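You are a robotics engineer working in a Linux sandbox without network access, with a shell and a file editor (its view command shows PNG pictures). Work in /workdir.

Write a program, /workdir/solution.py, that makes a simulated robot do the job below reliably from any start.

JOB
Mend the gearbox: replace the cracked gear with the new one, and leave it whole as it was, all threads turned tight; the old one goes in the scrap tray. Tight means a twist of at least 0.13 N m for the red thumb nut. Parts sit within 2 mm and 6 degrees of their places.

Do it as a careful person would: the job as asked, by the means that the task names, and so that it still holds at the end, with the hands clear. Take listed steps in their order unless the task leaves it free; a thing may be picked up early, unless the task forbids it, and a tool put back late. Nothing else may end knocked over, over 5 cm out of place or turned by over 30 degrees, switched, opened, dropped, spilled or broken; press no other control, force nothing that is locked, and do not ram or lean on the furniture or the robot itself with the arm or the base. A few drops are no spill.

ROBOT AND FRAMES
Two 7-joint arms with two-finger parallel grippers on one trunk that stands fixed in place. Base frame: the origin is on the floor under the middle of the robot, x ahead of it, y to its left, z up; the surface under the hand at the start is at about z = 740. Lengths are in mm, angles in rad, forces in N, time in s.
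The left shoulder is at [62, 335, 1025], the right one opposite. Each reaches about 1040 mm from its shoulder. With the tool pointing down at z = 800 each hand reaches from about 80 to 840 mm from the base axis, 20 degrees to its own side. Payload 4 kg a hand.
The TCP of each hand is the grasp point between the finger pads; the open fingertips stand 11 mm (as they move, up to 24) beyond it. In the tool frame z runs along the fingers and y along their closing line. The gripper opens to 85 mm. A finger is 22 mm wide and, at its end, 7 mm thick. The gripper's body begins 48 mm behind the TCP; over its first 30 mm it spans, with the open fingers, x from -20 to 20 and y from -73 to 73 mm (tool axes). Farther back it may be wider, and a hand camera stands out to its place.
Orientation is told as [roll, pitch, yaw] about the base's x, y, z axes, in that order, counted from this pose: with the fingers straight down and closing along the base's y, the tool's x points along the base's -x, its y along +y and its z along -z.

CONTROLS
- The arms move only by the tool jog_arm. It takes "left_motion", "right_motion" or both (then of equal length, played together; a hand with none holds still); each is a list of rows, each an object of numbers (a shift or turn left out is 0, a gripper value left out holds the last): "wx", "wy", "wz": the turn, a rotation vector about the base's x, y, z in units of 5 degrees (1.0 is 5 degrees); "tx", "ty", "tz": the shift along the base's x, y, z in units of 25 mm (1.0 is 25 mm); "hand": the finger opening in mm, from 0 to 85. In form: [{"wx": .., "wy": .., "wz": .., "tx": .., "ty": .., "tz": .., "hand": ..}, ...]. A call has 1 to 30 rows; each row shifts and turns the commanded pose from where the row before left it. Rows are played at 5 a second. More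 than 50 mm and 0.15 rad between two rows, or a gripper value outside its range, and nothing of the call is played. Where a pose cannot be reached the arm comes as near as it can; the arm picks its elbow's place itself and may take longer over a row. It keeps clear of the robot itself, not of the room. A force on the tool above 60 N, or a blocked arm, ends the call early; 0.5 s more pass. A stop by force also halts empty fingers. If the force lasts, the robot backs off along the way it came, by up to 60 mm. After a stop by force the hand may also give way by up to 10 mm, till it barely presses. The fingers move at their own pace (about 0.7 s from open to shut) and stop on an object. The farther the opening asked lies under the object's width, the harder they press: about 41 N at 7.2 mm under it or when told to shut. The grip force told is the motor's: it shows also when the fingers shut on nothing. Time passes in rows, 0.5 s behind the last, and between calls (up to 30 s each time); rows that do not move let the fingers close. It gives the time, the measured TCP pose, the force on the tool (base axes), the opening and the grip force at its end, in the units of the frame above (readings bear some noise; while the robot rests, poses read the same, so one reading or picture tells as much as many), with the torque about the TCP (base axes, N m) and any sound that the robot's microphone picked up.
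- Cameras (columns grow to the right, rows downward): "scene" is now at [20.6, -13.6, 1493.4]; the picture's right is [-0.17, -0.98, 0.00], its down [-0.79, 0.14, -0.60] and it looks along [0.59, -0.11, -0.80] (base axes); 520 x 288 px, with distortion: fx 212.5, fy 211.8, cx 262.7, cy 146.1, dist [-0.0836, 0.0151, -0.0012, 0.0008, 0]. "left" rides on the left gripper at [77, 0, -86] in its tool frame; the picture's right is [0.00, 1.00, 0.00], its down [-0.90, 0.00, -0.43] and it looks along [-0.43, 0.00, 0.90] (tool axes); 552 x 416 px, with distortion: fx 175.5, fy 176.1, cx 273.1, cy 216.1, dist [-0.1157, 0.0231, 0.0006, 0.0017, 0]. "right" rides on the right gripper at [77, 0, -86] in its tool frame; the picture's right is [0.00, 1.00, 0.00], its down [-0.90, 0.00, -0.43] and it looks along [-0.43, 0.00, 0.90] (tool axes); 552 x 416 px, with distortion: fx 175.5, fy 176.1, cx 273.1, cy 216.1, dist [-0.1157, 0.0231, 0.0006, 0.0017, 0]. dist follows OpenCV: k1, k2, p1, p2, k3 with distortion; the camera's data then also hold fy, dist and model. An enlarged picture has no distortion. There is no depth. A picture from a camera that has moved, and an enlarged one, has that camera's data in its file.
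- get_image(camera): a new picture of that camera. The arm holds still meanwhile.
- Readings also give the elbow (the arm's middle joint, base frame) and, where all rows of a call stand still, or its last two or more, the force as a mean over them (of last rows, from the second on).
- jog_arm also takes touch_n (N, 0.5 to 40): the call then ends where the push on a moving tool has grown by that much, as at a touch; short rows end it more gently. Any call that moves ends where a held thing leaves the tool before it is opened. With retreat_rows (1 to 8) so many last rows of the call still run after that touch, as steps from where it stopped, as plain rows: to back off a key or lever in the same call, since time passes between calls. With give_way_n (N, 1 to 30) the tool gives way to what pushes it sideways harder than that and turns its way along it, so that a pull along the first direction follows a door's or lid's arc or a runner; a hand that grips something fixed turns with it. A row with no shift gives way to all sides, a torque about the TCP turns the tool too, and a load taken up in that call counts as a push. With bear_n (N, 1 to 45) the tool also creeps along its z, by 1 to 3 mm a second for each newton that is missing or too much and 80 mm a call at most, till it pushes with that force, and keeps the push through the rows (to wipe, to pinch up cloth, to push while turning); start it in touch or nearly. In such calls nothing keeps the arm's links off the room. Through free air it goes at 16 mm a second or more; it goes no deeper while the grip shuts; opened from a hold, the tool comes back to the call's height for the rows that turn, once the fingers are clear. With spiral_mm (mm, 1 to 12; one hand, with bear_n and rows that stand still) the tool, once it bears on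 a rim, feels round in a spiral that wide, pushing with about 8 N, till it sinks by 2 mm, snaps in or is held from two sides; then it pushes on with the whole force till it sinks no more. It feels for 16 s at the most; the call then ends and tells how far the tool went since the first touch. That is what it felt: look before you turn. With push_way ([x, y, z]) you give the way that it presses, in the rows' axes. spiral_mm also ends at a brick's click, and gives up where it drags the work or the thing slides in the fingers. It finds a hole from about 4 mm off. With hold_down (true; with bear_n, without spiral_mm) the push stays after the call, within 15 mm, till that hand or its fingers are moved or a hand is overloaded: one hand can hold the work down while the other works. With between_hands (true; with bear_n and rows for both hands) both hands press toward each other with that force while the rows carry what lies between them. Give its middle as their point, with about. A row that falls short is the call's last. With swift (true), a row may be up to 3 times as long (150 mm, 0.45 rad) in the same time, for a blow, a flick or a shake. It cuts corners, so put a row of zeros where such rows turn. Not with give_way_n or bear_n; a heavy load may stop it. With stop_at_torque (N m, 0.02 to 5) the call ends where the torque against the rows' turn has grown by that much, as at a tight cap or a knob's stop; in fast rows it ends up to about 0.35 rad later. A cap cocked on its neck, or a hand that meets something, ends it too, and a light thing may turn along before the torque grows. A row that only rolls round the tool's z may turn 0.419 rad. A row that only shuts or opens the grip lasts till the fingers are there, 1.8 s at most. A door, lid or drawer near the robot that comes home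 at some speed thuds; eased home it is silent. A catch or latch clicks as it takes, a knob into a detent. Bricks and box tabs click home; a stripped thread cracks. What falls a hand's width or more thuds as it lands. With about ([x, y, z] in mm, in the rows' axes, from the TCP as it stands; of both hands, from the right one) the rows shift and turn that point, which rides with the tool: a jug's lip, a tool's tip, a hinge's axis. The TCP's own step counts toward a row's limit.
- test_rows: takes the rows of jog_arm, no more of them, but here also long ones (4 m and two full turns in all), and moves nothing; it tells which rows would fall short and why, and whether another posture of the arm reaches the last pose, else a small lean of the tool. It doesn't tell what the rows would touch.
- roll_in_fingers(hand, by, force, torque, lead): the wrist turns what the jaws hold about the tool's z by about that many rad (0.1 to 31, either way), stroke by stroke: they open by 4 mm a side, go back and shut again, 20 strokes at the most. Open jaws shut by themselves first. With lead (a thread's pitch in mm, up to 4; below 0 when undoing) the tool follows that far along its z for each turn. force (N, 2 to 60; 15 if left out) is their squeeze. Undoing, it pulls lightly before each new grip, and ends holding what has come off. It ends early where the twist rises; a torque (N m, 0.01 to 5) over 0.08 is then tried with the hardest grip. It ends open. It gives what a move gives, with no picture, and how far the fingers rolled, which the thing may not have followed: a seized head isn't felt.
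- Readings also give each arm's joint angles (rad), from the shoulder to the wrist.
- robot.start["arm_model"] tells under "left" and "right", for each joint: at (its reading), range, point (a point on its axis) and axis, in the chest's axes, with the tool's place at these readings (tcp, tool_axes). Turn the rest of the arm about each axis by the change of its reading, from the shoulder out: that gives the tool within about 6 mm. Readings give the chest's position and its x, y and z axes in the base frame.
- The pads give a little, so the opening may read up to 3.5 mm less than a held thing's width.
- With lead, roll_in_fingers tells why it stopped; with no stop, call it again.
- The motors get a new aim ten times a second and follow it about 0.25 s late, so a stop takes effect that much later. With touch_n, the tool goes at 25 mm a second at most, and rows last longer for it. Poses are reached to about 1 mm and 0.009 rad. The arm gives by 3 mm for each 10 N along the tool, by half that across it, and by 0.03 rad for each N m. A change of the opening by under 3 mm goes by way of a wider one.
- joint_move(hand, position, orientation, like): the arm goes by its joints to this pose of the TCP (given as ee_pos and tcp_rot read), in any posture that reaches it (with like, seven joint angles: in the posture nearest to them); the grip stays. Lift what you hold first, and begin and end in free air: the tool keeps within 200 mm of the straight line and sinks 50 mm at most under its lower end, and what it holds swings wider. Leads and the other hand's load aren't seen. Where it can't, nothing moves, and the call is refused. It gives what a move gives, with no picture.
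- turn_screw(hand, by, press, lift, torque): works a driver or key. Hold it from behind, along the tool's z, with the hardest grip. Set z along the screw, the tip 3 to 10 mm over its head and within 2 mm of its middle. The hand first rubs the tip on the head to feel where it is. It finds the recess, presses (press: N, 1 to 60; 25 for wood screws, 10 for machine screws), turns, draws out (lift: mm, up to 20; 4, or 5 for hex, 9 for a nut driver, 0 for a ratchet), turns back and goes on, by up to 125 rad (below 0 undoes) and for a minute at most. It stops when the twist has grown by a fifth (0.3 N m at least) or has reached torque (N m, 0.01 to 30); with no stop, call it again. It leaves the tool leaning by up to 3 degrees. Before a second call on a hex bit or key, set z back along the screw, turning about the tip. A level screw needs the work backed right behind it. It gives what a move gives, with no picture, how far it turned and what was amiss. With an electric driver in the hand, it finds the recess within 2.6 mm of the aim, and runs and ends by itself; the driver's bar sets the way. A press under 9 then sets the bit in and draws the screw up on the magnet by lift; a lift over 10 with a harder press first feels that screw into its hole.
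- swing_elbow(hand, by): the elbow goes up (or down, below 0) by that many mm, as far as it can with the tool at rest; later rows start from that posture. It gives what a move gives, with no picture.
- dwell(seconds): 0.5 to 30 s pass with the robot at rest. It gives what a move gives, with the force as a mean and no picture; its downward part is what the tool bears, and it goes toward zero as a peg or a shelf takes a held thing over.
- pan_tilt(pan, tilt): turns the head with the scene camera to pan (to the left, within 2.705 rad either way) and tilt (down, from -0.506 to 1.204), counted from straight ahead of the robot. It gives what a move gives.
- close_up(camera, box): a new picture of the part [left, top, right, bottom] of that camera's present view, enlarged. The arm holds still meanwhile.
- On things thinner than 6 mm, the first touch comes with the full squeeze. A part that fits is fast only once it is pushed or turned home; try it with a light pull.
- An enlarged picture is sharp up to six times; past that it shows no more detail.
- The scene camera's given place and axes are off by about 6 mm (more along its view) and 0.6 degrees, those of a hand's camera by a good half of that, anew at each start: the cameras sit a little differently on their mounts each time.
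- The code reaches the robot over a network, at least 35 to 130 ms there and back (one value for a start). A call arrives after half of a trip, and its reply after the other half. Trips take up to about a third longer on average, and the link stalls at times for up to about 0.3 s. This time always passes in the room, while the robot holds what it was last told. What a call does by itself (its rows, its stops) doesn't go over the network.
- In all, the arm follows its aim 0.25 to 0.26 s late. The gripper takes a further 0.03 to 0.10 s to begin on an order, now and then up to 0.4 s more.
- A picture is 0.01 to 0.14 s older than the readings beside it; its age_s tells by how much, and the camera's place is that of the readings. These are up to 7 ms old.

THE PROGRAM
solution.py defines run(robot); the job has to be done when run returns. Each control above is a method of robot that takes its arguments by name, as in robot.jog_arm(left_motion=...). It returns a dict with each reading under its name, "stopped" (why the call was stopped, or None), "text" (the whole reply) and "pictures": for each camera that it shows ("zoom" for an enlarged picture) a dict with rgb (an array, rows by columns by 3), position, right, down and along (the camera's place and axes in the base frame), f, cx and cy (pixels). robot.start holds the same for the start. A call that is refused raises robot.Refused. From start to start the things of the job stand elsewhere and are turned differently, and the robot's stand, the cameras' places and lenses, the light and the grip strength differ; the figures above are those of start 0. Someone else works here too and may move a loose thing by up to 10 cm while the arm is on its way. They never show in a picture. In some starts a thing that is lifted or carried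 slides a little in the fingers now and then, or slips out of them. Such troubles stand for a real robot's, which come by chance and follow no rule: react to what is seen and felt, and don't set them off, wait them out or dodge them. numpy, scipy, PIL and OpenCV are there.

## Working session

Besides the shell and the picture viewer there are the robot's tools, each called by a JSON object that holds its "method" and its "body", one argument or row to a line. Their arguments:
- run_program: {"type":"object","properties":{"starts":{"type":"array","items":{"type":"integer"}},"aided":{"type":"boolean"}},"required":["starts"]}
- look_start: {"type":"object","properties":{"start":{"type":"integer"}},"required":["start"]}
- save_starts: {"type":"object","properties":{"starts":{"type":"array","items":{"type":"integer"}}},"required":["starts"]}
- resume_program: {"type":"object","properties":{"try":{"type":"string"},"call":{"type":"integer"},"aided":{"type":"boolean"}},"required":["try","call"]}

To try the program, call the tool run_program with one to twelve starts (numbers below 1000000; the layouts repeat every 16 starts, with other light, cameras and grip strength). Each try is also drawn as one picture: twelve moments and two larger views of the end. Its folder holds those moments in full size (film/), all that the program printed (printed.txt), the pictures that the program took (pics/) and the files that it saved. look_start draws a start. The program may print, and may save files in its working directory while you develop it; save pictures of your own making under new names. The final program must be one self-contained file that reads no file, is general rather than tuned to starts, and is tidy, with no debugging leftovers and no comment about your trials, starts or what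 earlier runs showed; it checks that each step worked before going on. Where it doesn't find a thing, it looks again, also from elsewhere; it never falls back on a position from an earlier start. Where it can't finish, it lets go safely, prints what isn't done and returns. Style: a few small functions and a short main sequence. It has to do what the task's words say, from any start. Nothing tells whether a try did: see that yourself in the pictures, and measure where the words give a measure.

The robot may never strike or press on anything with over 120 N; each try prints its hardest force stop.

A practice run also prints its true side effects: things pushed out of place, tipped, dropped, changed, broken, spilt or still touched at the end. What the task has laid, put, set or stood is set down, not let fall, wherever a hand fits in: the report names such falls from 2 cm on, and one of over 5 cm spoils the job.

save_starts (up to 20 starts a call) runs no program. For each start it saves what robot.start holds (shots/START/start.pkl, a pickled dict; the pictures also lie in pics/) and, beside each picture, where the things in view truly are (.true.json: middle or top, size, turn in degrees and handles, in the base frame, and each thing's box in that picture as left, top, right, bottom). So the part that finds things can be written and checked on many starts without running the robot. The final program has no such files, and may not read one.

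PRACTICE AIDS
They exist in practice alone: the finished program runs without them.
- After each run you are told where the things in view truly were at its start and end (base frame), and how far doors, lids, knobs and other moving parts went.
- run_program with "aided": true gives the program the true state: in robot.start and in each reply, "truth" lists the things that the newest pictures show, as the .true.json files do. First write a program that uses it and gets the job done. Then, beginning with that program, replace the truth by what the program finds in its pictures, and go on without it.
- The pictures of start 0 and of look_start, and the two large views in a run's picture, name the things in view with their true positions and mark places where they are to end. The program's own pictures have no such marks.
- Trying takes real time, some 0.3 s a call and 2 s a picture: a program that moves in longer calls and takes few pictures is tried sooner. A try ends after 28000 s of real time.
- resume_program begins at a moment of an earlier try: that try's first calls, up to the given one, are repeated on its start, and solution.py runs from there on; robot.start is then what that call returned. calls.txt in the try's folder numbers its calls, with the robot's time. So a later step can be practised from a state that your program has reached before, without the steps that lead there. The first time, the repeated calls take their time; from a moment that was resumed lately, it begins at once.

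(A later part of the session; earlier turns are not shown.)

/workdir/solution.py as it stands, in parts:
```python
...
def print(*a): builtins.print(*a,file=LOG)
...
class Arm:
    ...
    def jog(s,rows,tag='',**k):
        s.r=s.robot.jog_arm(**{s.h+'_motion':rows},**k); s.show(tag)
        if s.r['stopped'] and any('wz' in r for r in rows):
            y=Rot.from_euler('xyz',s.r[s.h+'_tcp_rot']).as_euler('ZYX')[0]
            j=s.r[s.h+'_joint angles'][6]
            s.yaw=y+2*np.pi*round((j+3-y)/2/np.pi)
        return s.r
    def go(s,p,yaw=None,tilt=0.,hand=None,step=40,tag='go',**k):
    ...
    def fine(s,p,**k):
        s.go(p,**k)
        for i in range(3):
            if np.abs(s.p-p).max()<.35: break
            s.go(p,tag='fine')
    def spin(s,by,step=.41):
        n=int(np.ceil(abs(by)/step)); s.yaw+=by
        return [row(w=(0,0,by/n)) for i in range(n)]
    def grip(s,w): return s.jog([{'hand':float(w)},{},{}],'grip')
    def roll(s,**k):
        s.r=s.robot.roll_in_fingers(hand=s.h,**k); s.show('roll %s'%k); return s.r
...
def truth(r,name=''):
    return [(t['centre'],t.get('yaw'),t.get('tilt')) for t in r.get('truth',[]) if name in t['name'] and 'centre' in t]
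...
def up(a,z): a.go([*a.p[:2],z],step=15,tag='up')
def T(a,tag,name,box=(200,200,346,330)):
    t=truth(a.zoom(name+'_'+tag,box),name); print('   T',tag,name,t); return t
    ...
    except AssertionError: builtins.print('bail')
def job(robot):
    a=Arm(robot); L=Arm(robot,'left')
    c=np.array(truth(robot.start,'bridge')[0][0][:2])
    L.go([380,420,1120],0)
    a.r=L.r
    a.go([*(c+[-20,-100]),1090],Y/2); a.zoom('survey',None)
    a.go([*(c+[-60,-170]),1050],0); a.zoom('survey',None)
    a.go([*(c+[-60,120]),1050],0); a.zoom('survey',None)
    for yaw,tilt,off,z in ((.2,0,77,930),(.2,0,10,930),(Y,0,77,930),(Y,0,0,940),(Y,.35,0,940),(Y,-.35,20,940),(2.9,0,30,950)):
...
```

```bash
cd /workdir; sh_() { sed -E 's/ j7 .* el \[[^]]*\]//; s/stopped in row ([0-9]+) \(right hand\)/STOP\1/; s/the commanded pose.*//' | cut -c1-200; }; awk '/T aim new/{f=1} f' runs/009_start9/log.txt | grep -vE '^(go|up|back|fine| [0-9])|T (high|around|lifted|fitted_high)' | sh_ | head -75; grep -E 'T .*new' runs/009_start2/log.txt
```

```text
   T aim new [([484.0, -64.0, 842.0], -106.0, 0)]
down 413.4 [484.4, -64.0, 824.7] [0.005, -0.004, 1.571] F [-2.2  0.8  0.5] M [0.01, 0.02, 0.02] w 26.9 49.5 ["STOP16: the force on the tool changed by as much as was asked; 
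   T in new [([484.0, -65.0, 801.0], -106.0, 0)]
mesh 416.1 [484.4, -64.1, 817.9] [0.004, -0.007, 1.873] F [-4.2  1.6  4. ] M [-0.01, 0.06, -0.07] w 26.9 49.6 
   T mesh new [([484.0, -64.0, 794.0], -88.0, 0)]
down 417.5 [484.4, -64.2, 818.0] [0.005, -0.007, 1.873] F [-2.3  0.8  1.2] M [0.01, 0.07, -0.02] w 26.9 50.5 ["STOP1: the force on the tool changed by as much as was asked; 
grip 418.9 [485.0, -64.7, 817.7] [0.005, -0.007, 1.873] F [-0.6  0.3  0.2] M [-0.05, 0.0, 0.01] w 40.3 0.0 
   T fitted new [([484.0, -65.0, 794.0], -89.0, 0)]
grip 428.9 [379.2, 1.3, 774.8] [0.002, -0.003, 1.572] F [ 0.2  0.1 -0. ] M [-0.04, 0.0, 0.02] w 19.8 49.7 
   T held green [([379.0, 2.0, 754.0], -90.0, 0)]
   T aim green [([484.0, -102.0, 845.0], -90.0, 0)]
down 439.1 [483.7, -103.5, 830.0] [0.002, -0.003, 1.572] F [0.4 0.1 0.6] M [-0.02, -0.01, 0.0] w 19.8 49.7 ["STOP14: the force on the tool changed by as much as was asked; 
   T in green [([484.0, -103.0, 809.0], -90.0, 0)]
grip 440.7 [483.5, -103.8, 829.9] [0.0, -0.003, 1.572] F [ 0.1  0.1 -0. ] M [0.0, -0.01, 0.02] w 32.3 0.0 
   T fitted green [([484.0, -103.0, 808.0], -90.0, 0)]
grip 449.6 [380.2, 189.9, 767.3] [0.0, -0.003, 1.572] F [ 0.2  0.3 -0.2] M [-0.02, 0.0, 0.01] w 12.0 49.7 
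   T held sleeve [([380.0, 190.0, 750.0], -90.0, 0)]
   T aim sleeve [([485.0, -65.0, 843.0], -90.0, 0)]
down 462.8 [484.4, -64.2, 833.0] [0.0, -0.003, 1.572] F [-0.2  1.2 -0.4] M [0.03, -0.02, -0.01] w 12.0 50.1 ["STOP11: the force on the tool changed by as much as was asked; 
   T in sleeve [([484.0, -64.0, 815.0], -90.0, 0)]
mesh 465.5 [484.6, -64.3, 830.2] [0.003, -0.004, 1.869] F [-3.3 -0.6  3.9] M [-0.04, 0.0, 0.01] w 12.0 49.9 
   T mesh sleeve [([484.0, -64.0, 812.0], -73.0, 0)]
down 466.8 [484.5, -64.5, 830.2] [0.003, -0.002, 1.868] F [-0.4 -0.1  0.6] M [0.02, 0.05, 0.02] w 12.0 49.7 ["STOP1: the force on the tool changed by as much as was asked; 
grip 468.2 [485.2, -64.0, 830.1] [0.003, -0.002, 1.868] F [-0.2 -0.1  0.1] M [-0.01, -0.01, 0.01] w 25.0 0.0 
   T fitted sleeve [([484.0, -65.0, 812.0], -73.0, 0)]
grip 478.8 [295.2, 91.0, 765.4] [-0.003, -0.005, 1.573] F [-0.2  0.   0.6] M [0.15, -0.01, 0.04] w 23.9 50.0 
   T held bar [([295.0, 91.0, 744.0], -90.0, 0)]
   T aim bar [([484.0, -60.0, 846.0], -90.0, 0)]
down 489.6 [484.4, -59.6, 847.8] [0.0, -0.003, 1.572] F [-0.1 -0.3  1.2] M [0.01, 0.02, 0.03] w 23.9 49.9 ["STOP8: the force on the tool changed by as much as was asked; 
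   T in bar [([484.0, -60.0, 827.0], -90.0, 0)]
grip 491.1 [484.4, -59.7, 847.8] [0.0, -0.003, 1.572] F [-0.2  0.1 -0.1] M [0.03, 0.04, 0.01] w 36.4 0.0 
   T fitted bar [([484.0, -60.0, 826.0], -90.0, 0)]
grip 500.1 [378.2, 71.1, 765.9] [0.002, -0.005, 1.573] F [-0.2  0.1  0. ] M [0.02, 0.0, 0.0] w 17.8 50.0 
   T held nut [([380.0, 130.0, 746.0], -157.0, 0), ([378.0, 71.0, 746.0], -158.0, 1)]
   T aim nut [([380.0, 130.0, 746.0], -157.0, 0), ([484.0, -162.0, 850.0], -87.0, 1)]
down 510.4 [483.8, -162.0, 860.6] [0.002, -0.004, 2.805] F [-0.3  0.6 -0.1] M [-0.04, 0.07, 0.01] w 17.8 50.0 ["STOP4: the force on the tool changed by as much as was asked; 
   T in nut [([380.0, 130.0, 746.0], -157.0, 0), ([484.0, -162.0, 841.0], -87.0, 0)]
screw 513.6 [484.3, -162.0, 860.4] [0.003, -0.005, 0.393] F [-2.6 -3.5 -3.8] M [-0.03, 0.18, -0.01] w 17.8 50.1 
   T screw nut [([380.0, 130.0, 746.0], -157.0, 0), ([484.0, -162.0, 841.0], 135.0, 0)]
screw 520.7 [484.3, -161.9, 859.5] [-0.003, -0.004, 0.393] F [ 2.9 -3.7 -0.3] M [-0.04, -0.15, 0.0] w 17.9 50.1 
   T screw nut [([380.0, 130.0, 746.0], -157.0, 0), ([484.0, -162.0, 841.0], -1.0, 0)]
screw 528.1 [483.8, -162.2, 859.4] [0.0, -0.01, 0.398] F [ 0.  -2.7  0. ] M [-0.01, -0.04, 0.03] w 17.9 49.9 
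screw 534.4 [484.1, -162.0, 859.3] [-0.004, -0.007, 0.395] F [ 1.7 -4.  -0.2] M [0.09, -0.06, -0.04] w 18.0 49.3 
screw 541.7 [484.2, -162.0, 858.8] [-0.001, -0.009, 0.4] F [ 0.8 -1.6 -0. ] M [-0.01, -0.03, 0.0] w 18.1 49.6 
screw 547.7 [483.7, -162.1, 858.4] [0.0, -0.002, 0.395] F [-2.1 -4.7  0. ] M [0.07, -0.03, -0.01] w 17.9 49.9 
screw 554.9 [483.9, -162.0, 858.1] [-0.002, -0.005, 0.403] F [-1.6 -0.6 -0.1] M [0.1, 0.01, -0.03] w 17.9 49.8 
screw 561.4 [483.8, -162.1, 858.1] [0.0, -0.002, 0.398] F [-0.4 -1.3  0.1] M [0.03, -0.07, -0.02] w 17.9 49.4 
screw 567.7 [484.0, -162.1, 857.2] [0.002, -0.007, 0.401] F [-1.  -0.4 -0.2] M [0.1, -0.02, -0.02] w 17.7 49.5 
screw 574.0 [484.2, -161.9, 857.0] [-0.002, -0.004, 0.398] F [-1.  -2.3  0.1] M [-0.02, 0.0, -0.04] w 18.0 50.0 
screw 580.3 [483.8, -162.1, 857.0] [-0.002, -0.005, 0.394] F [-1.3 -3.2  0.1] M [-0.16, 0.08, 0.02] w 18.1 49.5 
screw 586.6 [484.3, -161.7, 856.2] [-0.002, -0.012, 0.398] F [0.3 2.  0.1] M [0.01, -0.05, 0.02] w 17.9 49.9 
screw 593.0 [484.2, -161.9, 855.9] [0.002, -0.008, 0.401] F [0.9 2.2 0. ] M [0.24, -0.08, -0.01] w 18.0 50.4 
screw 599.6 [484.6, -161.8, 854.7] [0.0, -0.01, 0.4] F [ 3.1  0.6 -0.2] M [0.07, -0.22, 0.01] w 17.9 49.5 
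screw 605.9 [484.8, -161.4, 854.8] [-0.002, -0.009, 0.398] F [ 4.4 -2.1 -0.3] M [0.18, 0.03, 0.0] w 18.2 49.7 
screw 612.5 [484.2, -161.8, 855.1] [0.0, -0.012, 1.277] F [1.4 1.5 0.4] M [-0.17, -0.01, 0.06] w 17.9 49.1 ['STOP7: the torque grew by the amount asked; 
   T snug nut [([380.0, 130.0, 746.0], -157.0, 0), ([484.0, -162.0, 837.0], -40.0, 0)]
rest 613.8 [484.2, -161.9, 855.0] [0.002, -0.017, 1.281] F [0.1 0.5 0.4] M [-0.02, 0.02, 0.04] w 17.9 50.0 
tight 620.2 [484.2, -161.9, 854.9] [0.0, -0.012, 0.778] F [ 0.1 -0.2 -0.7] M [-0.02, -0.04, 0.02] w 17.9 49.3 
rest 621.4 [484.3, -161.9, 854.9] [0.001, -0.012, 0.778] F [-0.   0.5  0.4] M [-0.13, -0.04, 0.04] w 17.9 49.6 
   T tight nut [([380.0, 130.0, 746.0], -157.0, 0), ([484.0, -162.0, 837.0], -68.0, 0)]
grip 622.9 [484.3, -161.9, 854.9] [0.001, -0.012, 0.778] F [-0.1  0.2 -0.1] M [0.0, 0.0, -0.04] w 29.9 0.0 
grip 632.6 [380.2, 130.0, 766.1] [-0.002, -0.014, 1.571] F [-0.   0.2  0.2] M [0.02, -0.03, -0.02] w 18.0 49.9 
   T held nut [([380.0, 130.0, 746.0], -157.0, 1), ([484.0, -162.0, 837.0], -68.0, 0)]
   T aim nut [([484.0, 43.0, 849.0], -87.0, 1), ([484.0, -162.0, 837.0], -68.0, 0)]
down 644.2 [483.6, 42.0, 861.2] [0.0, -0.016, 2.798] F [ 0.7 -1.1  0.2] M [-0.02, 0.04, -0.03] w 18.0 49.7 ["STOP4: the force on the tool changed by as much as was asked; 
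   T in nut [([484.0, 42.0, 841.0], -87.0, 0), ([484.0, -162.0, 837.0], -68.0, 0)]
screw 647.4 [484.5, 42.1, 860.7] [0.002, -0.018, 0.396] F [ 0.5 -3.8 -1.7] M [0.0, 0.0, 0.02] w 18.0 50.0 
   T screw nut [([484.0, 42.0, 841.0], 135.0, 0), ([484.0, -162.0, 837.0], -68.0, 0)]
screw 654.8 [484.2, 42.1, 860.0] [-0.002, -0.019, 0.398] F [ 3.6  0.4 -0.1] M [-0.01, -0.09, -0.01] w 18.0 49.6 
   T screw nut [([484.0, 42.0, 841.0], -1.0, 0), ([484.0, -162.0, 837.0], -68.0, 0)]
screw 661.3 [484.3, 42.1, 860.3] [0.0, -0.021, 0.396] F [ 2.5 -2.5 -0. ] M [0.0, 0.03, 0.02] w 17.8 49.9 
screw 667.7 [484.4, 42.4, 859.6] [-0.004, -0.021, 0.394] F [2.5 0.5 0.2] M [0.04, -0.05, -0.04] w 18.0 49.8 
screw 674.1 [484.3, 42.0, 858.9] [0.002, -0.018, 0.401] F [1.7 2.2 0.1] M [0.06, -0.07, -0.03] w 17.9 50.0 
screw 680.6 [483.9, 42.1, 858.4] [0.002, -0.019, 0.401] F [ 1.5  1.3 -0.1] M [0.06, -0.17, -0.02] w 18.1 49.2 
screw 687.1 [483.8, 42.0, 859.3] [-0.001, -0.019, 0.396] F [ 1.8 -2.2  0.1] M [0.02, 0.03, 0.0] w 18.0 50.1 
   T top new [([363.0, -300.0, 749.0], 60.0, 0)]
   T high new [([363.0, -300.0, 749.0], 60.0, 0)]
   T around new [([372.0, -311.0, 749.0], 60.0, 0)]
   T held new [([373.0, -313.0, 749.0], 58.0, 0)]
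   T lifted new [([373.0, -313.0, 749.0], 58.0, 0)]
```

```bash
cd /workdir; sh_() { sed -E 's/ j7 .* el \[[^]]*\]//; s/stopped in row ([0-9]+) \(right hand\)/STOP\1/; s/the commanded pose.*//' | cut -c1-200; }; grep -B3 -A5 'T snug' runs/009_start0/log.txt | sh_; echo; grep -A8 'T high new' runs/009_start2/log.txt | sh_; echo; grep -B4 'T off' runs/009_start0/log.txt | sh_; grep -c '^undo' runs/009_start*/log.txt; awk '/T aim new/{f=1} f' runs/009_start0/log.txt | grep -E '^(down|mesh|spiral)'| sh_; cat runs/009_start*/log.txt | grep -oE 'el \[[^]]*\]' | tr -d 'el[]' | sort -k2 -n | head -1
```

```text
screw 619.4 [584.1, -162.3, 855.2] [0.009, 0.005, 0.396] F [-1.1 -4.4  0.3] M [-0.17, -0.13, 0.04] w 18.7 40.6 
back 622.7 [583.8, -162.0, 855.1] [0.012, 0.009, 2.801] F [ 0.3 -0.5 -0.3] M [0.01, -0.02, 0.0] w 28.9 0.0 
screw 624.5 [583.6, -161.7, 855.3] [0.007, 0.004, 2.66] F [ 0.3  0.  -0.1] M [-0.09, -0.09, 0.01] w 18.1 40.5 ['STOP4: the torque grew by the amount asked; 
   T snug nut [([480.0, 130.0, 746.0], -156.0, 0), ([584.0, -162.0, 836.0], -97.0, 0)]
rest 625.9 [583.7, -161.7, 855.3] [0.007, 0.002, 2.66] F [-0.2 -0.2  0.2] M [-0.14, -0.05, 0.02] w 18.1 40.8 
tight 629.3 [583.8, -161.7, 855.3] [0.005, -0.002, 2.49] F [-1.2  0.   1. ] M [-0.08, -0.1, -0.02] w 18.1 40.9 ['STOP10: the torque grew by the amount asked; 
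rest 630.5 [583.7, -161.7, 855.2] [0.005, -0.002, 2.492] F [-0.2 -0.2  0.4] M [0.04, 0.0, 0.02] w 18.1 40.4 
   T tight nut [([480.0, 130.0, 746.0], -156.0, 0), ([584.0, -162.0, 836.0], -106.0, 0)]
grip 632.1 [583.8, -161.7, 855.3] [0.005, -0.002, 2.492] F [-0.1 -0.1  0.1] M [-0.01, 0.02, 0.01] w 30.0 0.1 
--
screw 756.8 [583.6, 41.8, 855.2] [0.002, -0.002, 0.393] F [-1.6 -5.   0.3] M [-0.14, -0.11, -0.01] w 18.6 40.9 
back 760.4 [584.1, 43.1, 855.9] [0.005, 0.004, 2.799] F [ 0.1  0.5 -0.5] M [0.0, 0.01, -0.03] w 29.1 0.1 
screw 764.0 [583.9, 41.8, 854.8] [0.004, -0.004, 0.545] F [ 0.2 -0.6 -0.9] M [-0.01, 0.15, -0.01] w 18.1 40.5 ['STOP8: the torque grew by the amount asked; 
   T snug nut [([584.0, 42.0, 836.0], -83.0, 0), ([584.0, -162.0, 836.0], -106.0, 0)]
rest 765.4 [583.9, 41.9, 854.8] [0.004, -0.004, 0.545] F [ 0.1  0.  -0.1] M [-0.15, -0.03, 0.01] w 18.1 40.3 
tight 769.7 [583.9, 41.9, 854.7] [0.002, -0.004, 0.314] F [-0.3  0.2  0.2] M [-0.01, -0.16, -0.03] w 18.1 40.9 ['STOP13: the torque grew by the amount asked; 
rest 770.9 [583.8, 41.9, 854.7] [0.002, -0.004, 0.316] F [0.4 0.5 0.1] M [-0.07, 0.06, 0.07] w 18.1 40.8 
   T tight nut [([584.0, 42.0, 836.0], -95.0, 0), ([584.0, -162.0, 836.0], -106.0, 0)]
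grip 772.5 [583.8, 42.0, 854.8] [0.002, -0.004, 0.316] F [-0.1  0.1  0. ] M [-0.01, -0.01, -0.01] w 29.9 0.0 

   T high new [([363.0, -300.0, 749.0], 60.0, 0)]
go 376.1 [362.4, -302.2, 778.8] [-0.014, -0.005, -0.005] F [-2.7 -3.7 16.2] M [-0.45, 0.02, -0.07] w 44.1 3.7 
fine 377.6 [363.7, -299.2, 769.7] [-0.002, -0.005, -0.002] F [ 1.8 -2.1  5.7] M [-0.05, -0.01, 0.03] w 44.7 2.5 
fine 378.5 [362.9, -298.3, 771.9] [0.0, -0.002, 0.0] F [0.2 0.3 3.4] M [-0.02, -0.01, 0.0] w 43.8 0.5 
fine 379.5 [362.7, -299.4, 774.1] [0.002, -0.002, -0.002] F [-0.5  0.9  1.9] M [-0.05, 0.01, 0.0] w 43.2 0.0 
   T around new [([372.0, -311.0, 749.0], 60.0, 0)]
grip 381.7 [364.0, -297.9, 781.3] [0.007, -0.012, 0.0] F [-0.5  3.1 15.3] M [0.04, -0.14, 0.0] w 0.0 23.0 
   T held new [([373.0, -313.0, 749.0], 58.0, 0)]
up 384.1 [363.0, -300.3, 883.1] [0.0, -0.003, -0.002] F [ 0.   0.2 -0.1] M [-0.01, 0.03, 0.0] w 0.0 23.2 

undo 132.2 [583.5, -162.1, 862.4] [0.0, -0.007, 2.801] F [-1.6  0.6 -6.1] M [0.07, 0.01, 0.01] w 18.2 40.4 
back 135.3 [584.7, -161.6, 862.3] [0.0, -0.001, 0.4] F [0.6 0.6 0.5] M [0.02, -0.02, 0.02] w 29.2 0.0 
undo 138.8 [583.8, -162.8, 865.6] [0.0, -0.005, 2.803] F [-0.   0.2 -0.1] M [0.0, 0.03, -0.01] w 18.5 40.8 
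up 140.0 [583.5, -162.6, 890.6] [0.0, -0.005, 2.803] F [ 0.2  0.7 -0.7] M [-0.01, -0.01, 0.0] w 18.5 41.0 
   T off nut [([584.0, 42.0, 836.0], -90.0, 0), ([583.0, -162.0, 869.0], -85.0, 1)]
--
undo 264.1 [584.4, 41.8, 862.1] [0.0, -0.003, 2.808] F [ 1.8  3.8 -4.9] M [-0.01, -0.03, 0.03] w 18.4 41.1 
back 267.2 [584.3, 41.5, 862.0] [0.002, -0.007, 0.398] F [ 0.4  0.8 -1. ] M [-0.03, 0.0, 0.01] w 29.2 0.1 
undo 271.5 [583.5, 41.9, 865.4] [0.003, -0.003, 2.798] F [ 0.   0.1 -0.3] M [0.0, 0.01, 0.02] w 18.5 40.7 
up 272.7 [583.9, 41.7, 890.8] [0.003, -0.003, 2.798] F [ 0.   0.7 -0.2] M [-0.01, 0.02, -0.01] w 18.5 40.8 
   T off nut [([583.0, 42.0, 870.0], -85.0, 0), ([480.0, 70.0, 746.0], -156.0, 0)]
runs/009_start0/log.txt:32
runs/009_start2/log.txt:32
runs/009_start9/log.txt:32
down 414.5 [583.9, -63.7, 861.5] [0.007, 0.009, 1.573] F [-0.4  1.2  0.1] M [-0.03, -0.02, 0.02] w 27.2 41.2 ["STOP4: the force on the tool changed by as much as was asked; 
spiral 420.8 [584.0, -62.2, 817.6] [0.01, 0.007, 1.573] F [-0.4  0.1  1.8] M [-0.01, -0.05, 0.0] w 27.2 40.8 ['the right tool went since the first touch: [0.1, 1.6, -43.5]', 'STOP3: it sank and bears 
down 421.7 [584.0, -62.2, 817.5] [0.01, 0.007, 1.573] F [-0.1 -0.1  3.5] M [-0.04, 0.03, -0.02] w 27.2 41.4 
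down 446.7 [584.1, -102.6, 829.6] [0.01, 0.007, 1.571] F [-0.1  1.   0. ] M [0.02, -0.01, 0.03] w 20.1 40.8 ["STOP14: the force on the tool changed by as much as was asked; 
down 471.0 [584.3, -64.7, 830.1] [0.011, 0.007, 1.567] F [ 0.4 -0.6  1. ] M [0.02, 0.01, 0.0] w 12.0 41.1 ["STOP12: the force on the tool changed by as much as was asked; 
down 495.2 [584.7, -59.7, 847.8] [0.009, 0.003, 1.567] F [-1.1 -0.4  0.4] M [0.11, 0.02, 0.04] w 24.1 40.4 ["STOP8: the force on the tool changed by as much as was asked; 
down 519.8 [583.8, -161.9, 861.2] [0.007, 0.007, 2.798] F [0.1 1.4 0.4] M [-0.06, 0.0, 0.05] w 17.9 40.5 ["STOP5: the force on the tool changed by as much as was asked; 
down 656.5 [584.4, 41.8, 860.7] [0.003, 0.0, 2.804] F [ 0.   0.2 -0.3] M [-0.04, -0.01, 0.04] w 17.7 41.3 ["STOP5: the force on the tool changed by as much as was asked; 
  368 -336 1315
```

```bash
cd /workdir; cat > pm.py <<'E'
import sys,pickle,glob
from PIL import Image, ImageDraw
out=sys.argv[1]; cols=int(sys.argv[2]); sc=float(sys.argv[3]); fs=sys.argv[4:]
ims=[Image.fromarray(pickle.load(open(f,'rb'))['pic']['rgb']) for f in fs]
ims=[i.resize((int(i.width*sc),int(i.height*sc)),Image.LANCZOS) for i in ims]
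w=max(i.width for i in ims); h=max(i.height for i in ims)
m=Image.new('RGB',(w*cols,h*((len(ims)+cols-1)//cols)))
for k,i in enumerate(ims):
    ImageDraw.Draw(i).text((3,3),'/'.join(fs[k].split('/')[-2:]),fill=(255,255,0))
    m.paste(i,(w*(k%cols),h*(k//cols)))
m.save(out)
E
ls runs/009_start0/*.pkl | xargs -n1 basename | sed 's/.pkl//' | tr '\n' ' '; python3 pm.py m1.png 4 .9 runs/009_start9/*{survey,cal}.pkl
```

```text
001_survey 002_survey 003_survey 004_cal 005_cal 006_cal 007_cal 008_cal 009_cal 010_cal 011_nut_off 012_nut_carry 013_nut_set 014_nut_over 015_nut_top 016_nut_off 017_nut_carry 018_nut_set 019_nut_over 020_nut_top 021_bar_high 022_bar_around 023_bar_held 024_bar_lifted 025_bar_carry 026_bar_set 027_bar_over 028_bar_top 029_sleeve_high 030_sleeve_around 031_sleeve_held 032_sleeve_lifted 033_sleeve_carry 034_sleeve_set 035_sleeve_over 036_sleeve_top 037_green_high 038_green_around 039_green_held 040_green_lifted 041_green_carry 042_green_set 043_green_over 044_green_top 045_survey 046_crack_high 047_crack_around 048_crack_held 049_crack_lifted 050_crack_top 051_crack_carry 052_crack_set 053_crack_over 054_crack_top 055_survey 056_new_top 057_new_high 058_new_around 059_new_held 060_new_lifted 061_new_aim 062_new_in 063_new_spiral 064_new_fitted 065_new_fitted_high 066_green_high 067_green_around 068_green_held 069_green_lifted 070_green_aim 071_green_in 072_green_fitted 073_green_fitted_high 074_sleeve_high 075_sleeve_around 076_sleeve_held 077_sleeve_lifted 078_sleeve_aim 079_sleeve_in 080_sleeve_fitted 081_sleeve_fitted_high 082_bar_high 083_bar_around 084_bar_held 085_bar_lifted 086_bar_aim 087_bar_in 088_bar_fitted 089_bar_fitted_high 090_nut_high 091_nut_around 092_nut_held 093_nut_lifted 094_nut_aim 095_nut_in 096_nut_screw 097_nut_screw 098_nut_snug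 099_nut_tight 100_nut_high 101_nut_around 102_nut_held 103_nut_lifted 104_nut_aim 105_nut_in 106_nut_screw 107_nut_screw 108_nut_snug 109_nut_tight 110_end 
```

View /workdir/m1.png

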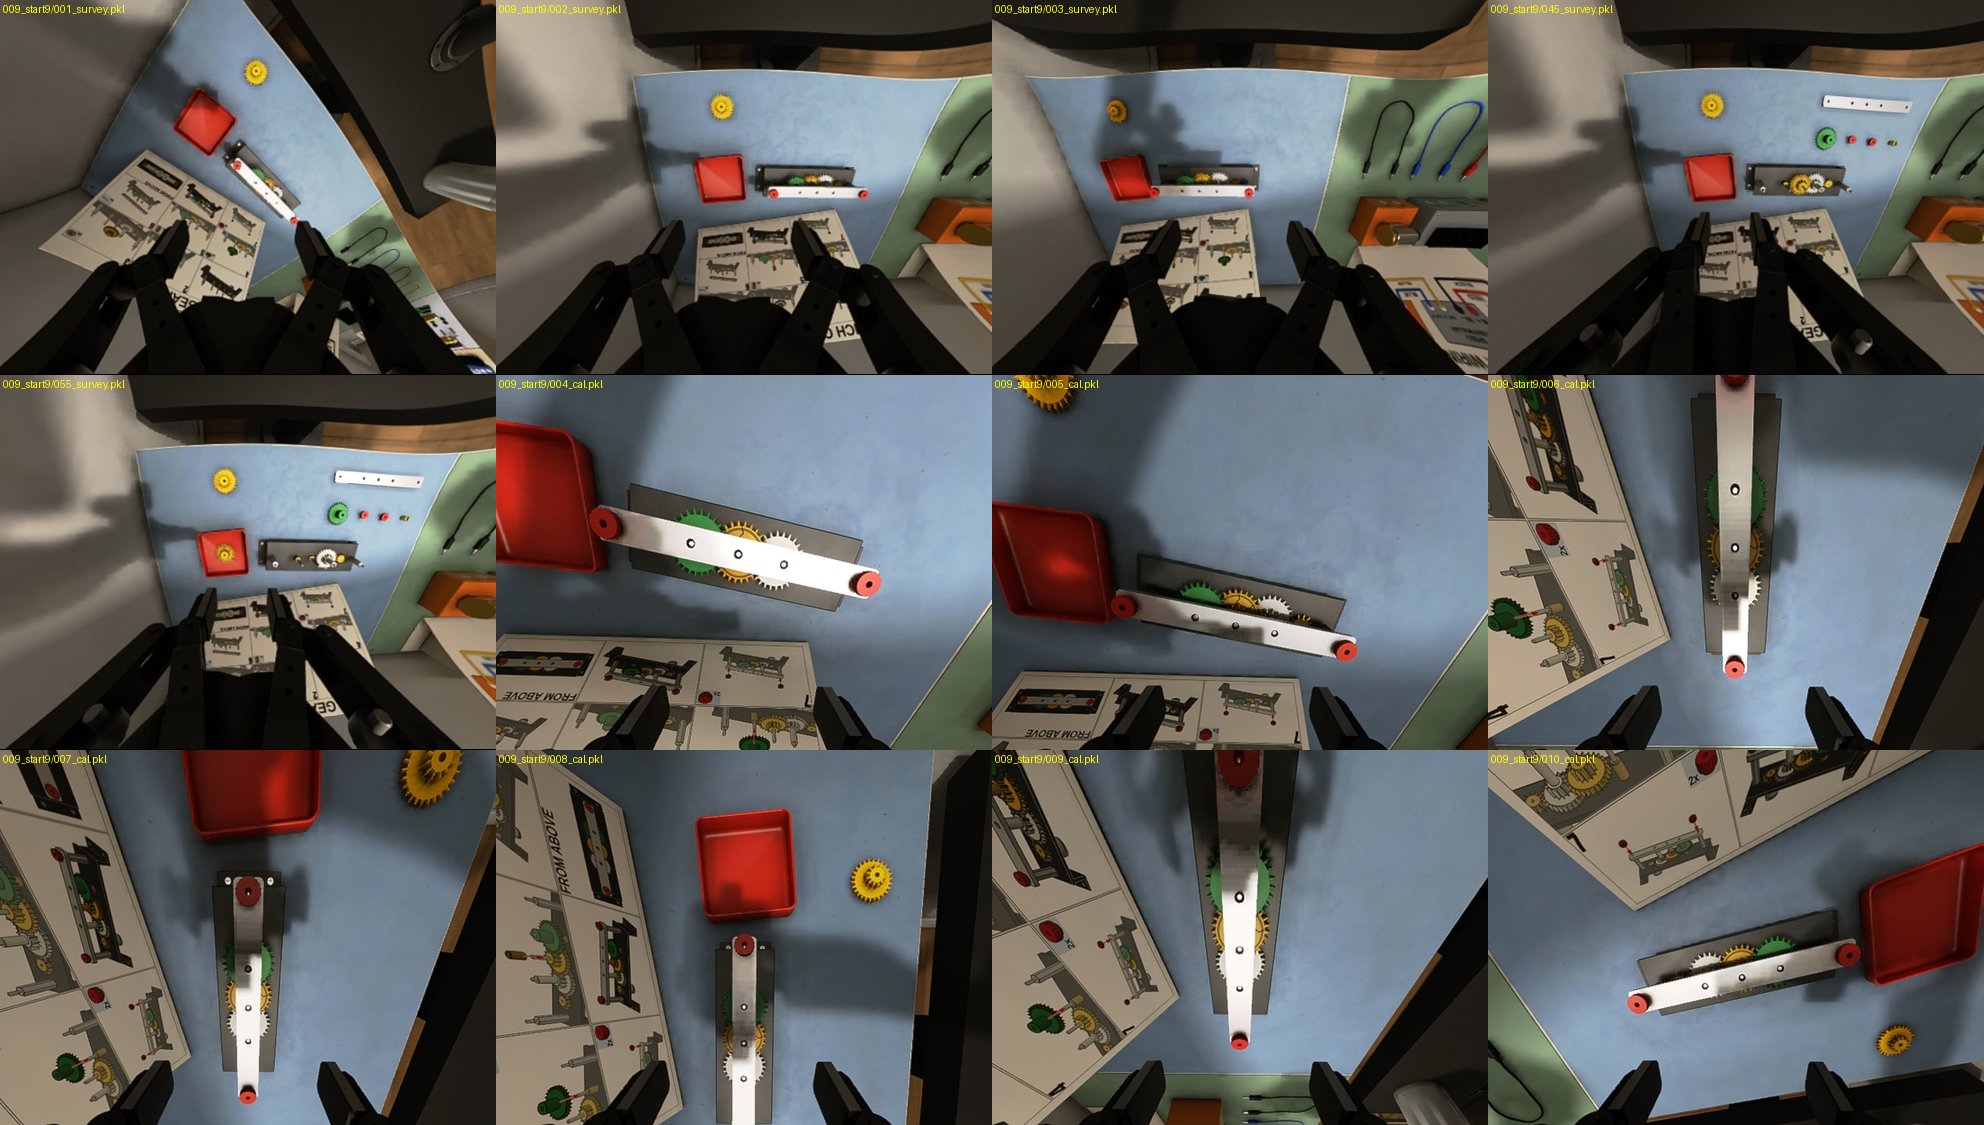

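```bash
cd /workdir; cp solution.py exp_full.py; python3 - <<'E'
s=open('solution.py').read()
s=s[:s.index('def job(robot)')]+'''
def mz(a,n=4):
    v=[a.r['right_moment'][2]]
    for i in range(n-1):
        a.r=a.robot.jog_arm(right_motion=[{}]); v.append(a.r['right_moment'][2])
    return v
def job(robot):
    a=Arm(robot); L=Arm(robot,'left')
    c=np.array(truth(robot.start,'bridge')[0][0][:2])
    L.go([380,420,1120],0)
    a.r=L.r
    xy=c+[0,-102]
    a.go([*xy,900],Y,hand=30); a.fine([*xy,856]); a.grip(0)
    for i in range(5):
        a.jog(a.spin(.04),'loosen'); print('MZ',round(a.yaw-Y,2),mz(a,2))
    a.jog(a.spin(.6)); 
    a.jog(a.spin(-.56)); 
    for i in range(22):
        a.jog(a.spin(-.05),'tighten'); v=mz(a,3); print('MZ',round(a.yaw-Y,2),v)
        if abs(np.mean(v))>.9: break
    T(a,'x','nut')
    a.grip(30); up(a,900)
    xy=c+[0,102]
    a.go([*xy,900],Y,hand=30); a.fine([*xy,856]); a.grip(0)
    a.jog(a.spin(1.)); 
    for i in range(2):
        a.roll(by=2.,lead=1.,force=30,torque=.2); T(a,'x','nut')
    up(a,900)
'''
open('solution.py','w').write(s)
E
```

```text
(no output)
```

{"method": "run_program", "body": {
  "starts": [0,9],
  "aided": true
}}

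```text
start 0: the program ran to its end; ended at 126 s after 97 calls; force stops 0; side effects: none; picture: runs/010_start0/film.png
truly, at the start (base frame, mm): white gear middle [584.0, -26.0, 799.0], turned -90.0 degrees; new gear middle [476.0, -207.0, 749.0], turned 113.0 degrees; green gear middle [584.0, -103.0, 808.0], turned -90.0 degrees; bridge bar middle [584.0, -60.0, 826.0], turned -90.0 degrees; red thumb nut middle [584.0, 42.0, 836.0], turned -90.0 degrees; red thumb nut middle [584.0, -162.0, 836.0], turned -90.0 degrees; cracked gear middle [584.0, -64.0, 794.0], turned -90.0 degrees; scrap tray top [609.0, -295.0, 744.0], turned -94.0 degrees; scrap tray middle [609.0, -295.0, 754.0], turned -94.0 degrees; motor pinion middle [584.0, 12.0, 781.0], turned to 0.0 degrees (shut 0.0, open 360.0)
truly, at the end (base frame, mm): white gear middle [584.0, -26.0, 799.0], turned -90.0 degrees; new gear middle [476.0, -207.0, 749.0], turned 113.0 degrees; green gear middle [584.0, -103.0, 808.0], turned -90.0 degrees; bridge bar middle [584.0, -60.0, 826.0], turned -90.0 degrees; red thumb nut middle [584.0, 42.0, 836.0], turned -135.0 degrees; red thumb nut middle [584.0, -162.0, 836.0], turned -127.0 degrees; cracked gear middle [584.0, -64.0, 794.0], turned -90.0 degrees; scrap tray top [609.0, -295.0, 744.0], turned -94.0 degrees; motor pinion middle [584.0, 12.0, 781.0], turned to 0.0 degrees (shut 0.0, open 360.0); gearbox leaflet middle [869.0, -71.0, 873.0], turned -78.0 degrees; black plug middle [550.0, 367.0, 745.0], turned -90.0 degrees; scrap tray middle [609.0, -295.0, 754.0], turned -94.0 degrees; black lead middle [442.0, 412.0, 743.0]; blue lead middle [442.0, 572.0, 743.0]; black plug middle [550.0, 457.0, 745.0], turned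 -90.0 degrees; blue plug middle [550.0, 527.0, 745.0], turned -90.0 degrees
truly, parts that move: motor pinion turns from 0 (shut) to 360 (open) degrees: 0 at the start, 0 to 0 on the way, 0 at the end

start 9: the program crashed; ended at 120 s after 100 calls; force stops 0; side effects: none; picture: runs/010_start9/film.png
truly, at the start (base frame, mm): white gear middle [484.0, -26.0, 799.0], turned -90.0 degrees; new gear middle [313.0, -275.0, 749.0], turned 164.0 degrees; green gear middle [484.0, -103.0, 808.0], turned -90.0 degrees; bridge bar middle [484.0, -60.0, 826.0], turned -90.0 degrees; red thumb nut middle [484.0, 42.0, 836.0], turned -90.0 degrees; red thumb nut middle [484.0, -162.0, 836.0], turned -90.0 degrees; cracked gear middle [484.0, -64.0, 794.0], turned -90.0 degrees; scrap tray top [483.0, -282.0, 744.0], turned -85.0 degrees; scrap tray middle [483.0, -282.0, 754.0], turned -85.0 degrees; motor pinion middle [484.0, 12.0, 781.0], turned to 0.0 degrees (shut 0.0, open 360.0); gearbox leaflet middle [707.0, -141.0, 873.0], turned -80.0 degrees
truly, at the end (base frame, mm): white gear middle [484.0, -26.0, 799.0], turned -90.0 degrees; new gear middle [313.0, -275.0, 749.0], turned 164.0 degrees; green gear middle [484.0, -103.0, 808.0], turned -90.0 degrees; bridge bar middle [484.0, -60.0, 826.0], turned -90.0 degrees; red thumb nut middle [484.0, 42.0, 836.0], turned -122.0 degrees; red thumb nut middle [484.0, -162.0, 836.0], turned -126.0 degrees; cracked gear middle [484.0, -64.0, 794.0], turned -90.0 degrees; scrap tray top [483.0, -282.0, 744.0], turned -85.0 degrees; motor pinion middle [484.0, 12.0, 781.0], turned to 0.0 degrees (shut 0.0, open 360.0); gearbox leaflet middle [707.0, -141.0, 873.0], turned -80.0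 degrees; scrap tray middle [483.0, -282.0, 754.0], turned -85.0 degrees; black plug middle [450.0, 367.0, 745.0], turned -90.0 degrees; black lead middle [342.0, 412.0, 743.0]; black plug middle [450.0, 457.0, 745.0], turned -90.0 degrees; blue plug middle [450.0, 527.0, 745.0], turned -90.0 degrees; motor stand middle [599.0, 447.0, 806.0], turned -90.0 degrees
truly, parts that move: motor pinion turns from 0 (shut) to 360 (open) degrees: 0 at the start, 0 to 0 on the way, 0 at the end
Traceback (most recent call last):
  File "solution.py", line 115, in run
    try: job(robot)
         ~~~^^^^^^^
  File "solution.py", line 144, in job
    up(a,900)
    ~~^^^^^^^
  File "solution.py", line 67, in up
    def up(a,z): a.go([*a.p[:2],z],step=15,tag='up')
                 ~~~~^^^^^^^^^^^^^^^^^^^^^^^^^^^^^^^
  File "solution.py", line 40, in go
    if np.linalg.norm(fix)>.02: s.jog([row(w=fix/3)]*3,'level')
                                ~~~~~^^^^^^^^^^^^^^^^^^^^^^^^^^
  File "solution.py", line 29, in jog
    s.r=s.robot.jog_arm(**{s.h+'_motion':rows},**k); s.show(tag)
        ~~~~~~~~~~~~~~~^^^^^^^^^^^^^^^^^^^^^^^^^^^^
Refused: row 1 steps farther than a row can; nothing moved
```

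```bash
cd /workdir; for i in 0 9; do grep -E '^MZ' runs/010_start$i/log.txt | tr '\n' ' '; echo; grep -E '^roll|T x' runs/010_start$i/log.txt; grep -E "^(tighten|loosen).*\['" runs/010_start$i/log.txt | head -3; done
```

```text
MZ 0.04 [-0.03, -0.03] MZ 0.08 [-0.05, 0.0] MZ 0.12 [-0.02, 0.05] MZ 0.16 [-0.01, 0.04] MZ 0.2 [-0.03, 0.01] MZ 0.19 [0.0, 0.0, -0.02] MZ 0.14 [0.01, 0.01, -0.06] MZ 0.09 [0.01, 0.0, 0.03] MZ 0.04 [0.03, 0.01, -0.03] MZ -0.01 [0.06, 0.03, -0.05] MZ -0.06 [0.07, -0.01, -0.01] MZ -0.11 [0.0, -0.05, 0.02] MZ -0.16 [0.06, 0.01, 0.03] MZ -0.21 [0.11, 0.06, 0.05] MZ -0.26 [0.09, -0.01, 0.02] MZ -0.31 [0.07, -0.01, 0.01] MZ -0.36 [0.07, 0.08, 0.01] MZ -0.41 [0.13, 0.12, 0.01] MZ -0.46 [0.16, 0.12, 0.04] MZ -0.51 [0.16, 0.02, 0.01] MZ -0.56 [0.14, -0.02, 0.01] MZ -0.61 [0.16, 0.13, 0.08] MZ -0.66 [0.21, 0.07, 0.05] MZ -0.71 [0.17, -0.04, 0.08] MZ -0.76 [0.16, 0.02, -0.04] MZ -0.81 [0.13, 0.13, 0.05] MZ -0.86 [0.04, 0.06, -0.01] 
   T x nut [([584.0, 42.0, 836.0], -90.0, 0), ([584.0, -162.0, 836.0], -127.0, 0)]
roll {'by': 2.0, 'lead': 1.0, 'force': 30, 'torque': 0.2} 104.5 [584.2, 42.4, 856.0] [0.0, -0.007, 0.934] F [-0.  -0.1  0. ] M [0.01, -0.01, -0.01] w 29.2 0.0 j7 -2.815 el [ 342 -133 1268] ['fingers rolled: 1.169', 'strokes: 3', 'stopped: the twist at the wrist rose to the torque asked for']
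   T x nut [([584.0, 42.0, 836.0], -120.0, 0), ([584.0, -162.0, 836.0], -127.0, 0)]
roll {'by': 2.0, 'lead': 1.0, 'force': 30, 'torque': 0.2} 122.7 [583.9, 43.0, 856.2] [-0.002, -0.007, 1.855] F [ 0.1 -0.1 -0.2] M [-0.01, 0.02, -0.01] w 29.6 0.0 j7 -1.967 el [ 357 -154 1263] ['fingers rolled: 0.017', 'strokes: 2', 'stopped: the twist at the wrist rose to the torque asked for']
   T x nut [([584.0, 42.0, 836.0], -135.0, 0), ([584.0, -162.0, 836.0], -127.0, 0)]
MZ 0.04 [-0.05, -0.02] MZ 0.08 [-0.04, 0.03] MZ 0.12 [-0.03, -0.01] MZ 0.16 [-0.03, 0.06] MZ 0.2 [-0.02, 0.0] MZ 0.19 [-0.02, 0.03, -0.02] MZ 0.14 [-0.02, -0.03, 0.02] MZ 0.09 [0.03, 0.02, 0.0] MZ 0.04 [0.04, -0.03, -0.02] MZ -0.01 [-0.01, 0.01, -0.01] MZ -0.06 [0.02, -0.01, -0.01] MZ -0.11 [0.08, 0.03, -0.01] MZ -0.16 [0.05, 0.01, 0.01] MZ -0.21 [0.05, 0.04, 0.03] MZ -0.26 [0.04, 0.0, 0.03] MZ -0.31 [0.05, 0.03, 0.06] MZ -0.36 [0.09, -0.01, -0.01] MZ -0.41 [0.12, 0.1, 0.03] MZ -0.46 [0.12, 0.09, 0.07] MZ -0.51 [0.14, 0.08, 0.09] MZ -0.56 [0.17, 0.02, 0.07] MZ -0.61 [0.25, 0.15, 0.0] MZ -0.66 [0.13, 0.08, 0.01] MZ -0.71 [0.1, 0.06, 0.1] MZ -0.76 [0.15, 0.04, 0.0] MZ -0.81 [0.07, 0.02, -0.02] MZ -0.86 [0.08, -0.04, 0.01] 
   T x nut [([484.0, 42.0, 836.0], -90.0, 0), ([484.0, -162.0, 836.0], -126.0, 0)]
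roll {'by': 2.0, 'lead': 1.0, 'force': 30, 'torque': 0.2} 108.0 [484.0, 42.2, 856.1] [-0.002, -0.004, 1.091] F [-0.  -0.   0.2] M [0.02, 0.02, 0.03] w 29.2 0.1 j7 -2.747 el [ 279 -136 1327] ['fingers rolled: 1.134', 'strokes: 3', 'stopped: the twist at the wrist rose to the torque asked for']
   T x nut [([484.0, 42.0, 836.0], -118.0, 0), ([484.0, -162.0, 836.0], -126.0, 0)]
roll {'by': 2.0, 'lead': 1.0, 'force': 30, 'torque': 0.2} 119.3 [484.1, 42.1, 856.2] [0.002, -0.003, 1.037] F [0.1 0.1 0.1] M [-0.02, 0.0, -0.04] w 29.2 0.1 j7 -2.784 el [ 277 -134 1326] ['fingers rolled: 0.017', 'strokes: 2', 'stopped: the twist at the wrist rose to the torque asked for']
   T x nut [([484.0, 42.0, 836.0], -122.0, 0), ([484.0, -162.0, 836.0], -126.0, 0)]
```

```bash
cd /workdir; R=runs/009_start9; python3 pm.py m1.png 5 .7 $R/{*_nut_top*,*sleeve_top*,*green_top*,*new_top*}.pkl $R/{09[0-9]_nut_around*,07*sleeve_around*,06*green_around*,*new_around*,08*bar_around*}.pkl $R/{09[0-4]_nut_aim*,*sleeve_aim*,*green_aim*,*new_aim*,*bar_aim*}.pkl $R/{*_sleeve_fitted_h*,*green_fitted_h*,*new_fitted_h*,*bar_fitted_h*,*bar_top*}.pkl
```

```text
Traceback (most recent call last):
  File "/workdir/pm.py", line 4, in <module>
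    ims=[Image.fromarray(pickle.load(open(f,'rb'))['pic']['rgb']) for f in fs]
                                     ~~~~^^^^^^^^
FileNotFoundError: [Errno 2] No such file or directory: 'runs/009_start9/09[0-4]_nut_aim*.pkl'
```

View /workdir/m1.png

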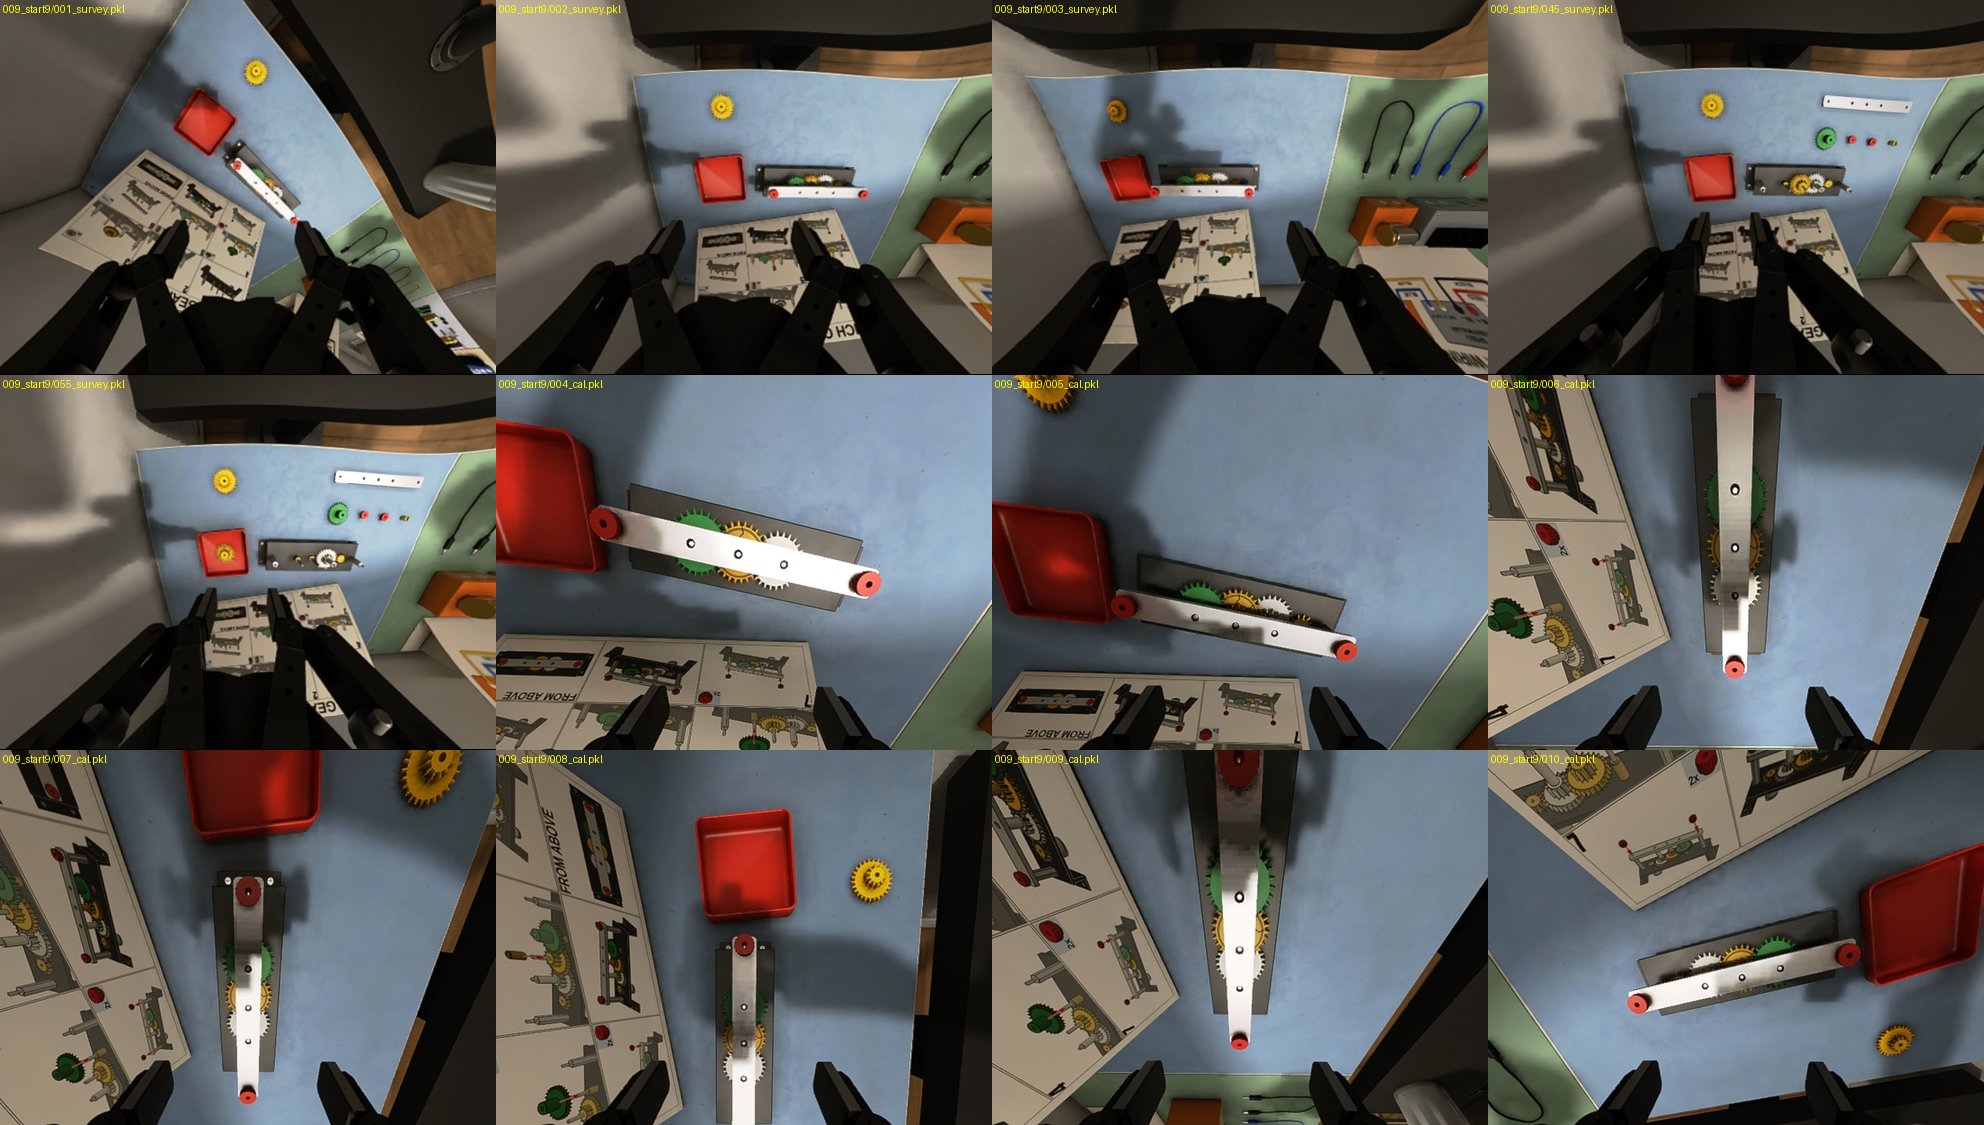

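```bash
cd /workdir; R=runs/009_start9; python3 pm.py m1.png 5 .7 $R/{*_nut_top*,*sleeve_top*,*green_top*,*new_top*}.pkl $R/{09[0-9]_nut_around*,07*sleeve_around*,06*green_around*,*new_around*,08*bar_around*}.pkl $R/{09[0-9]_nut_aim*,*sleeve_aim*,*green_aim*,*new_aim*,*bar_aim*}.pkl $R/{*_sleeve_fitted_h*,*green_fitted_h*,*new_fitted_h*,*bar_fitted_h*,*bar_top*}.pkl
```

```text
(no output)
```

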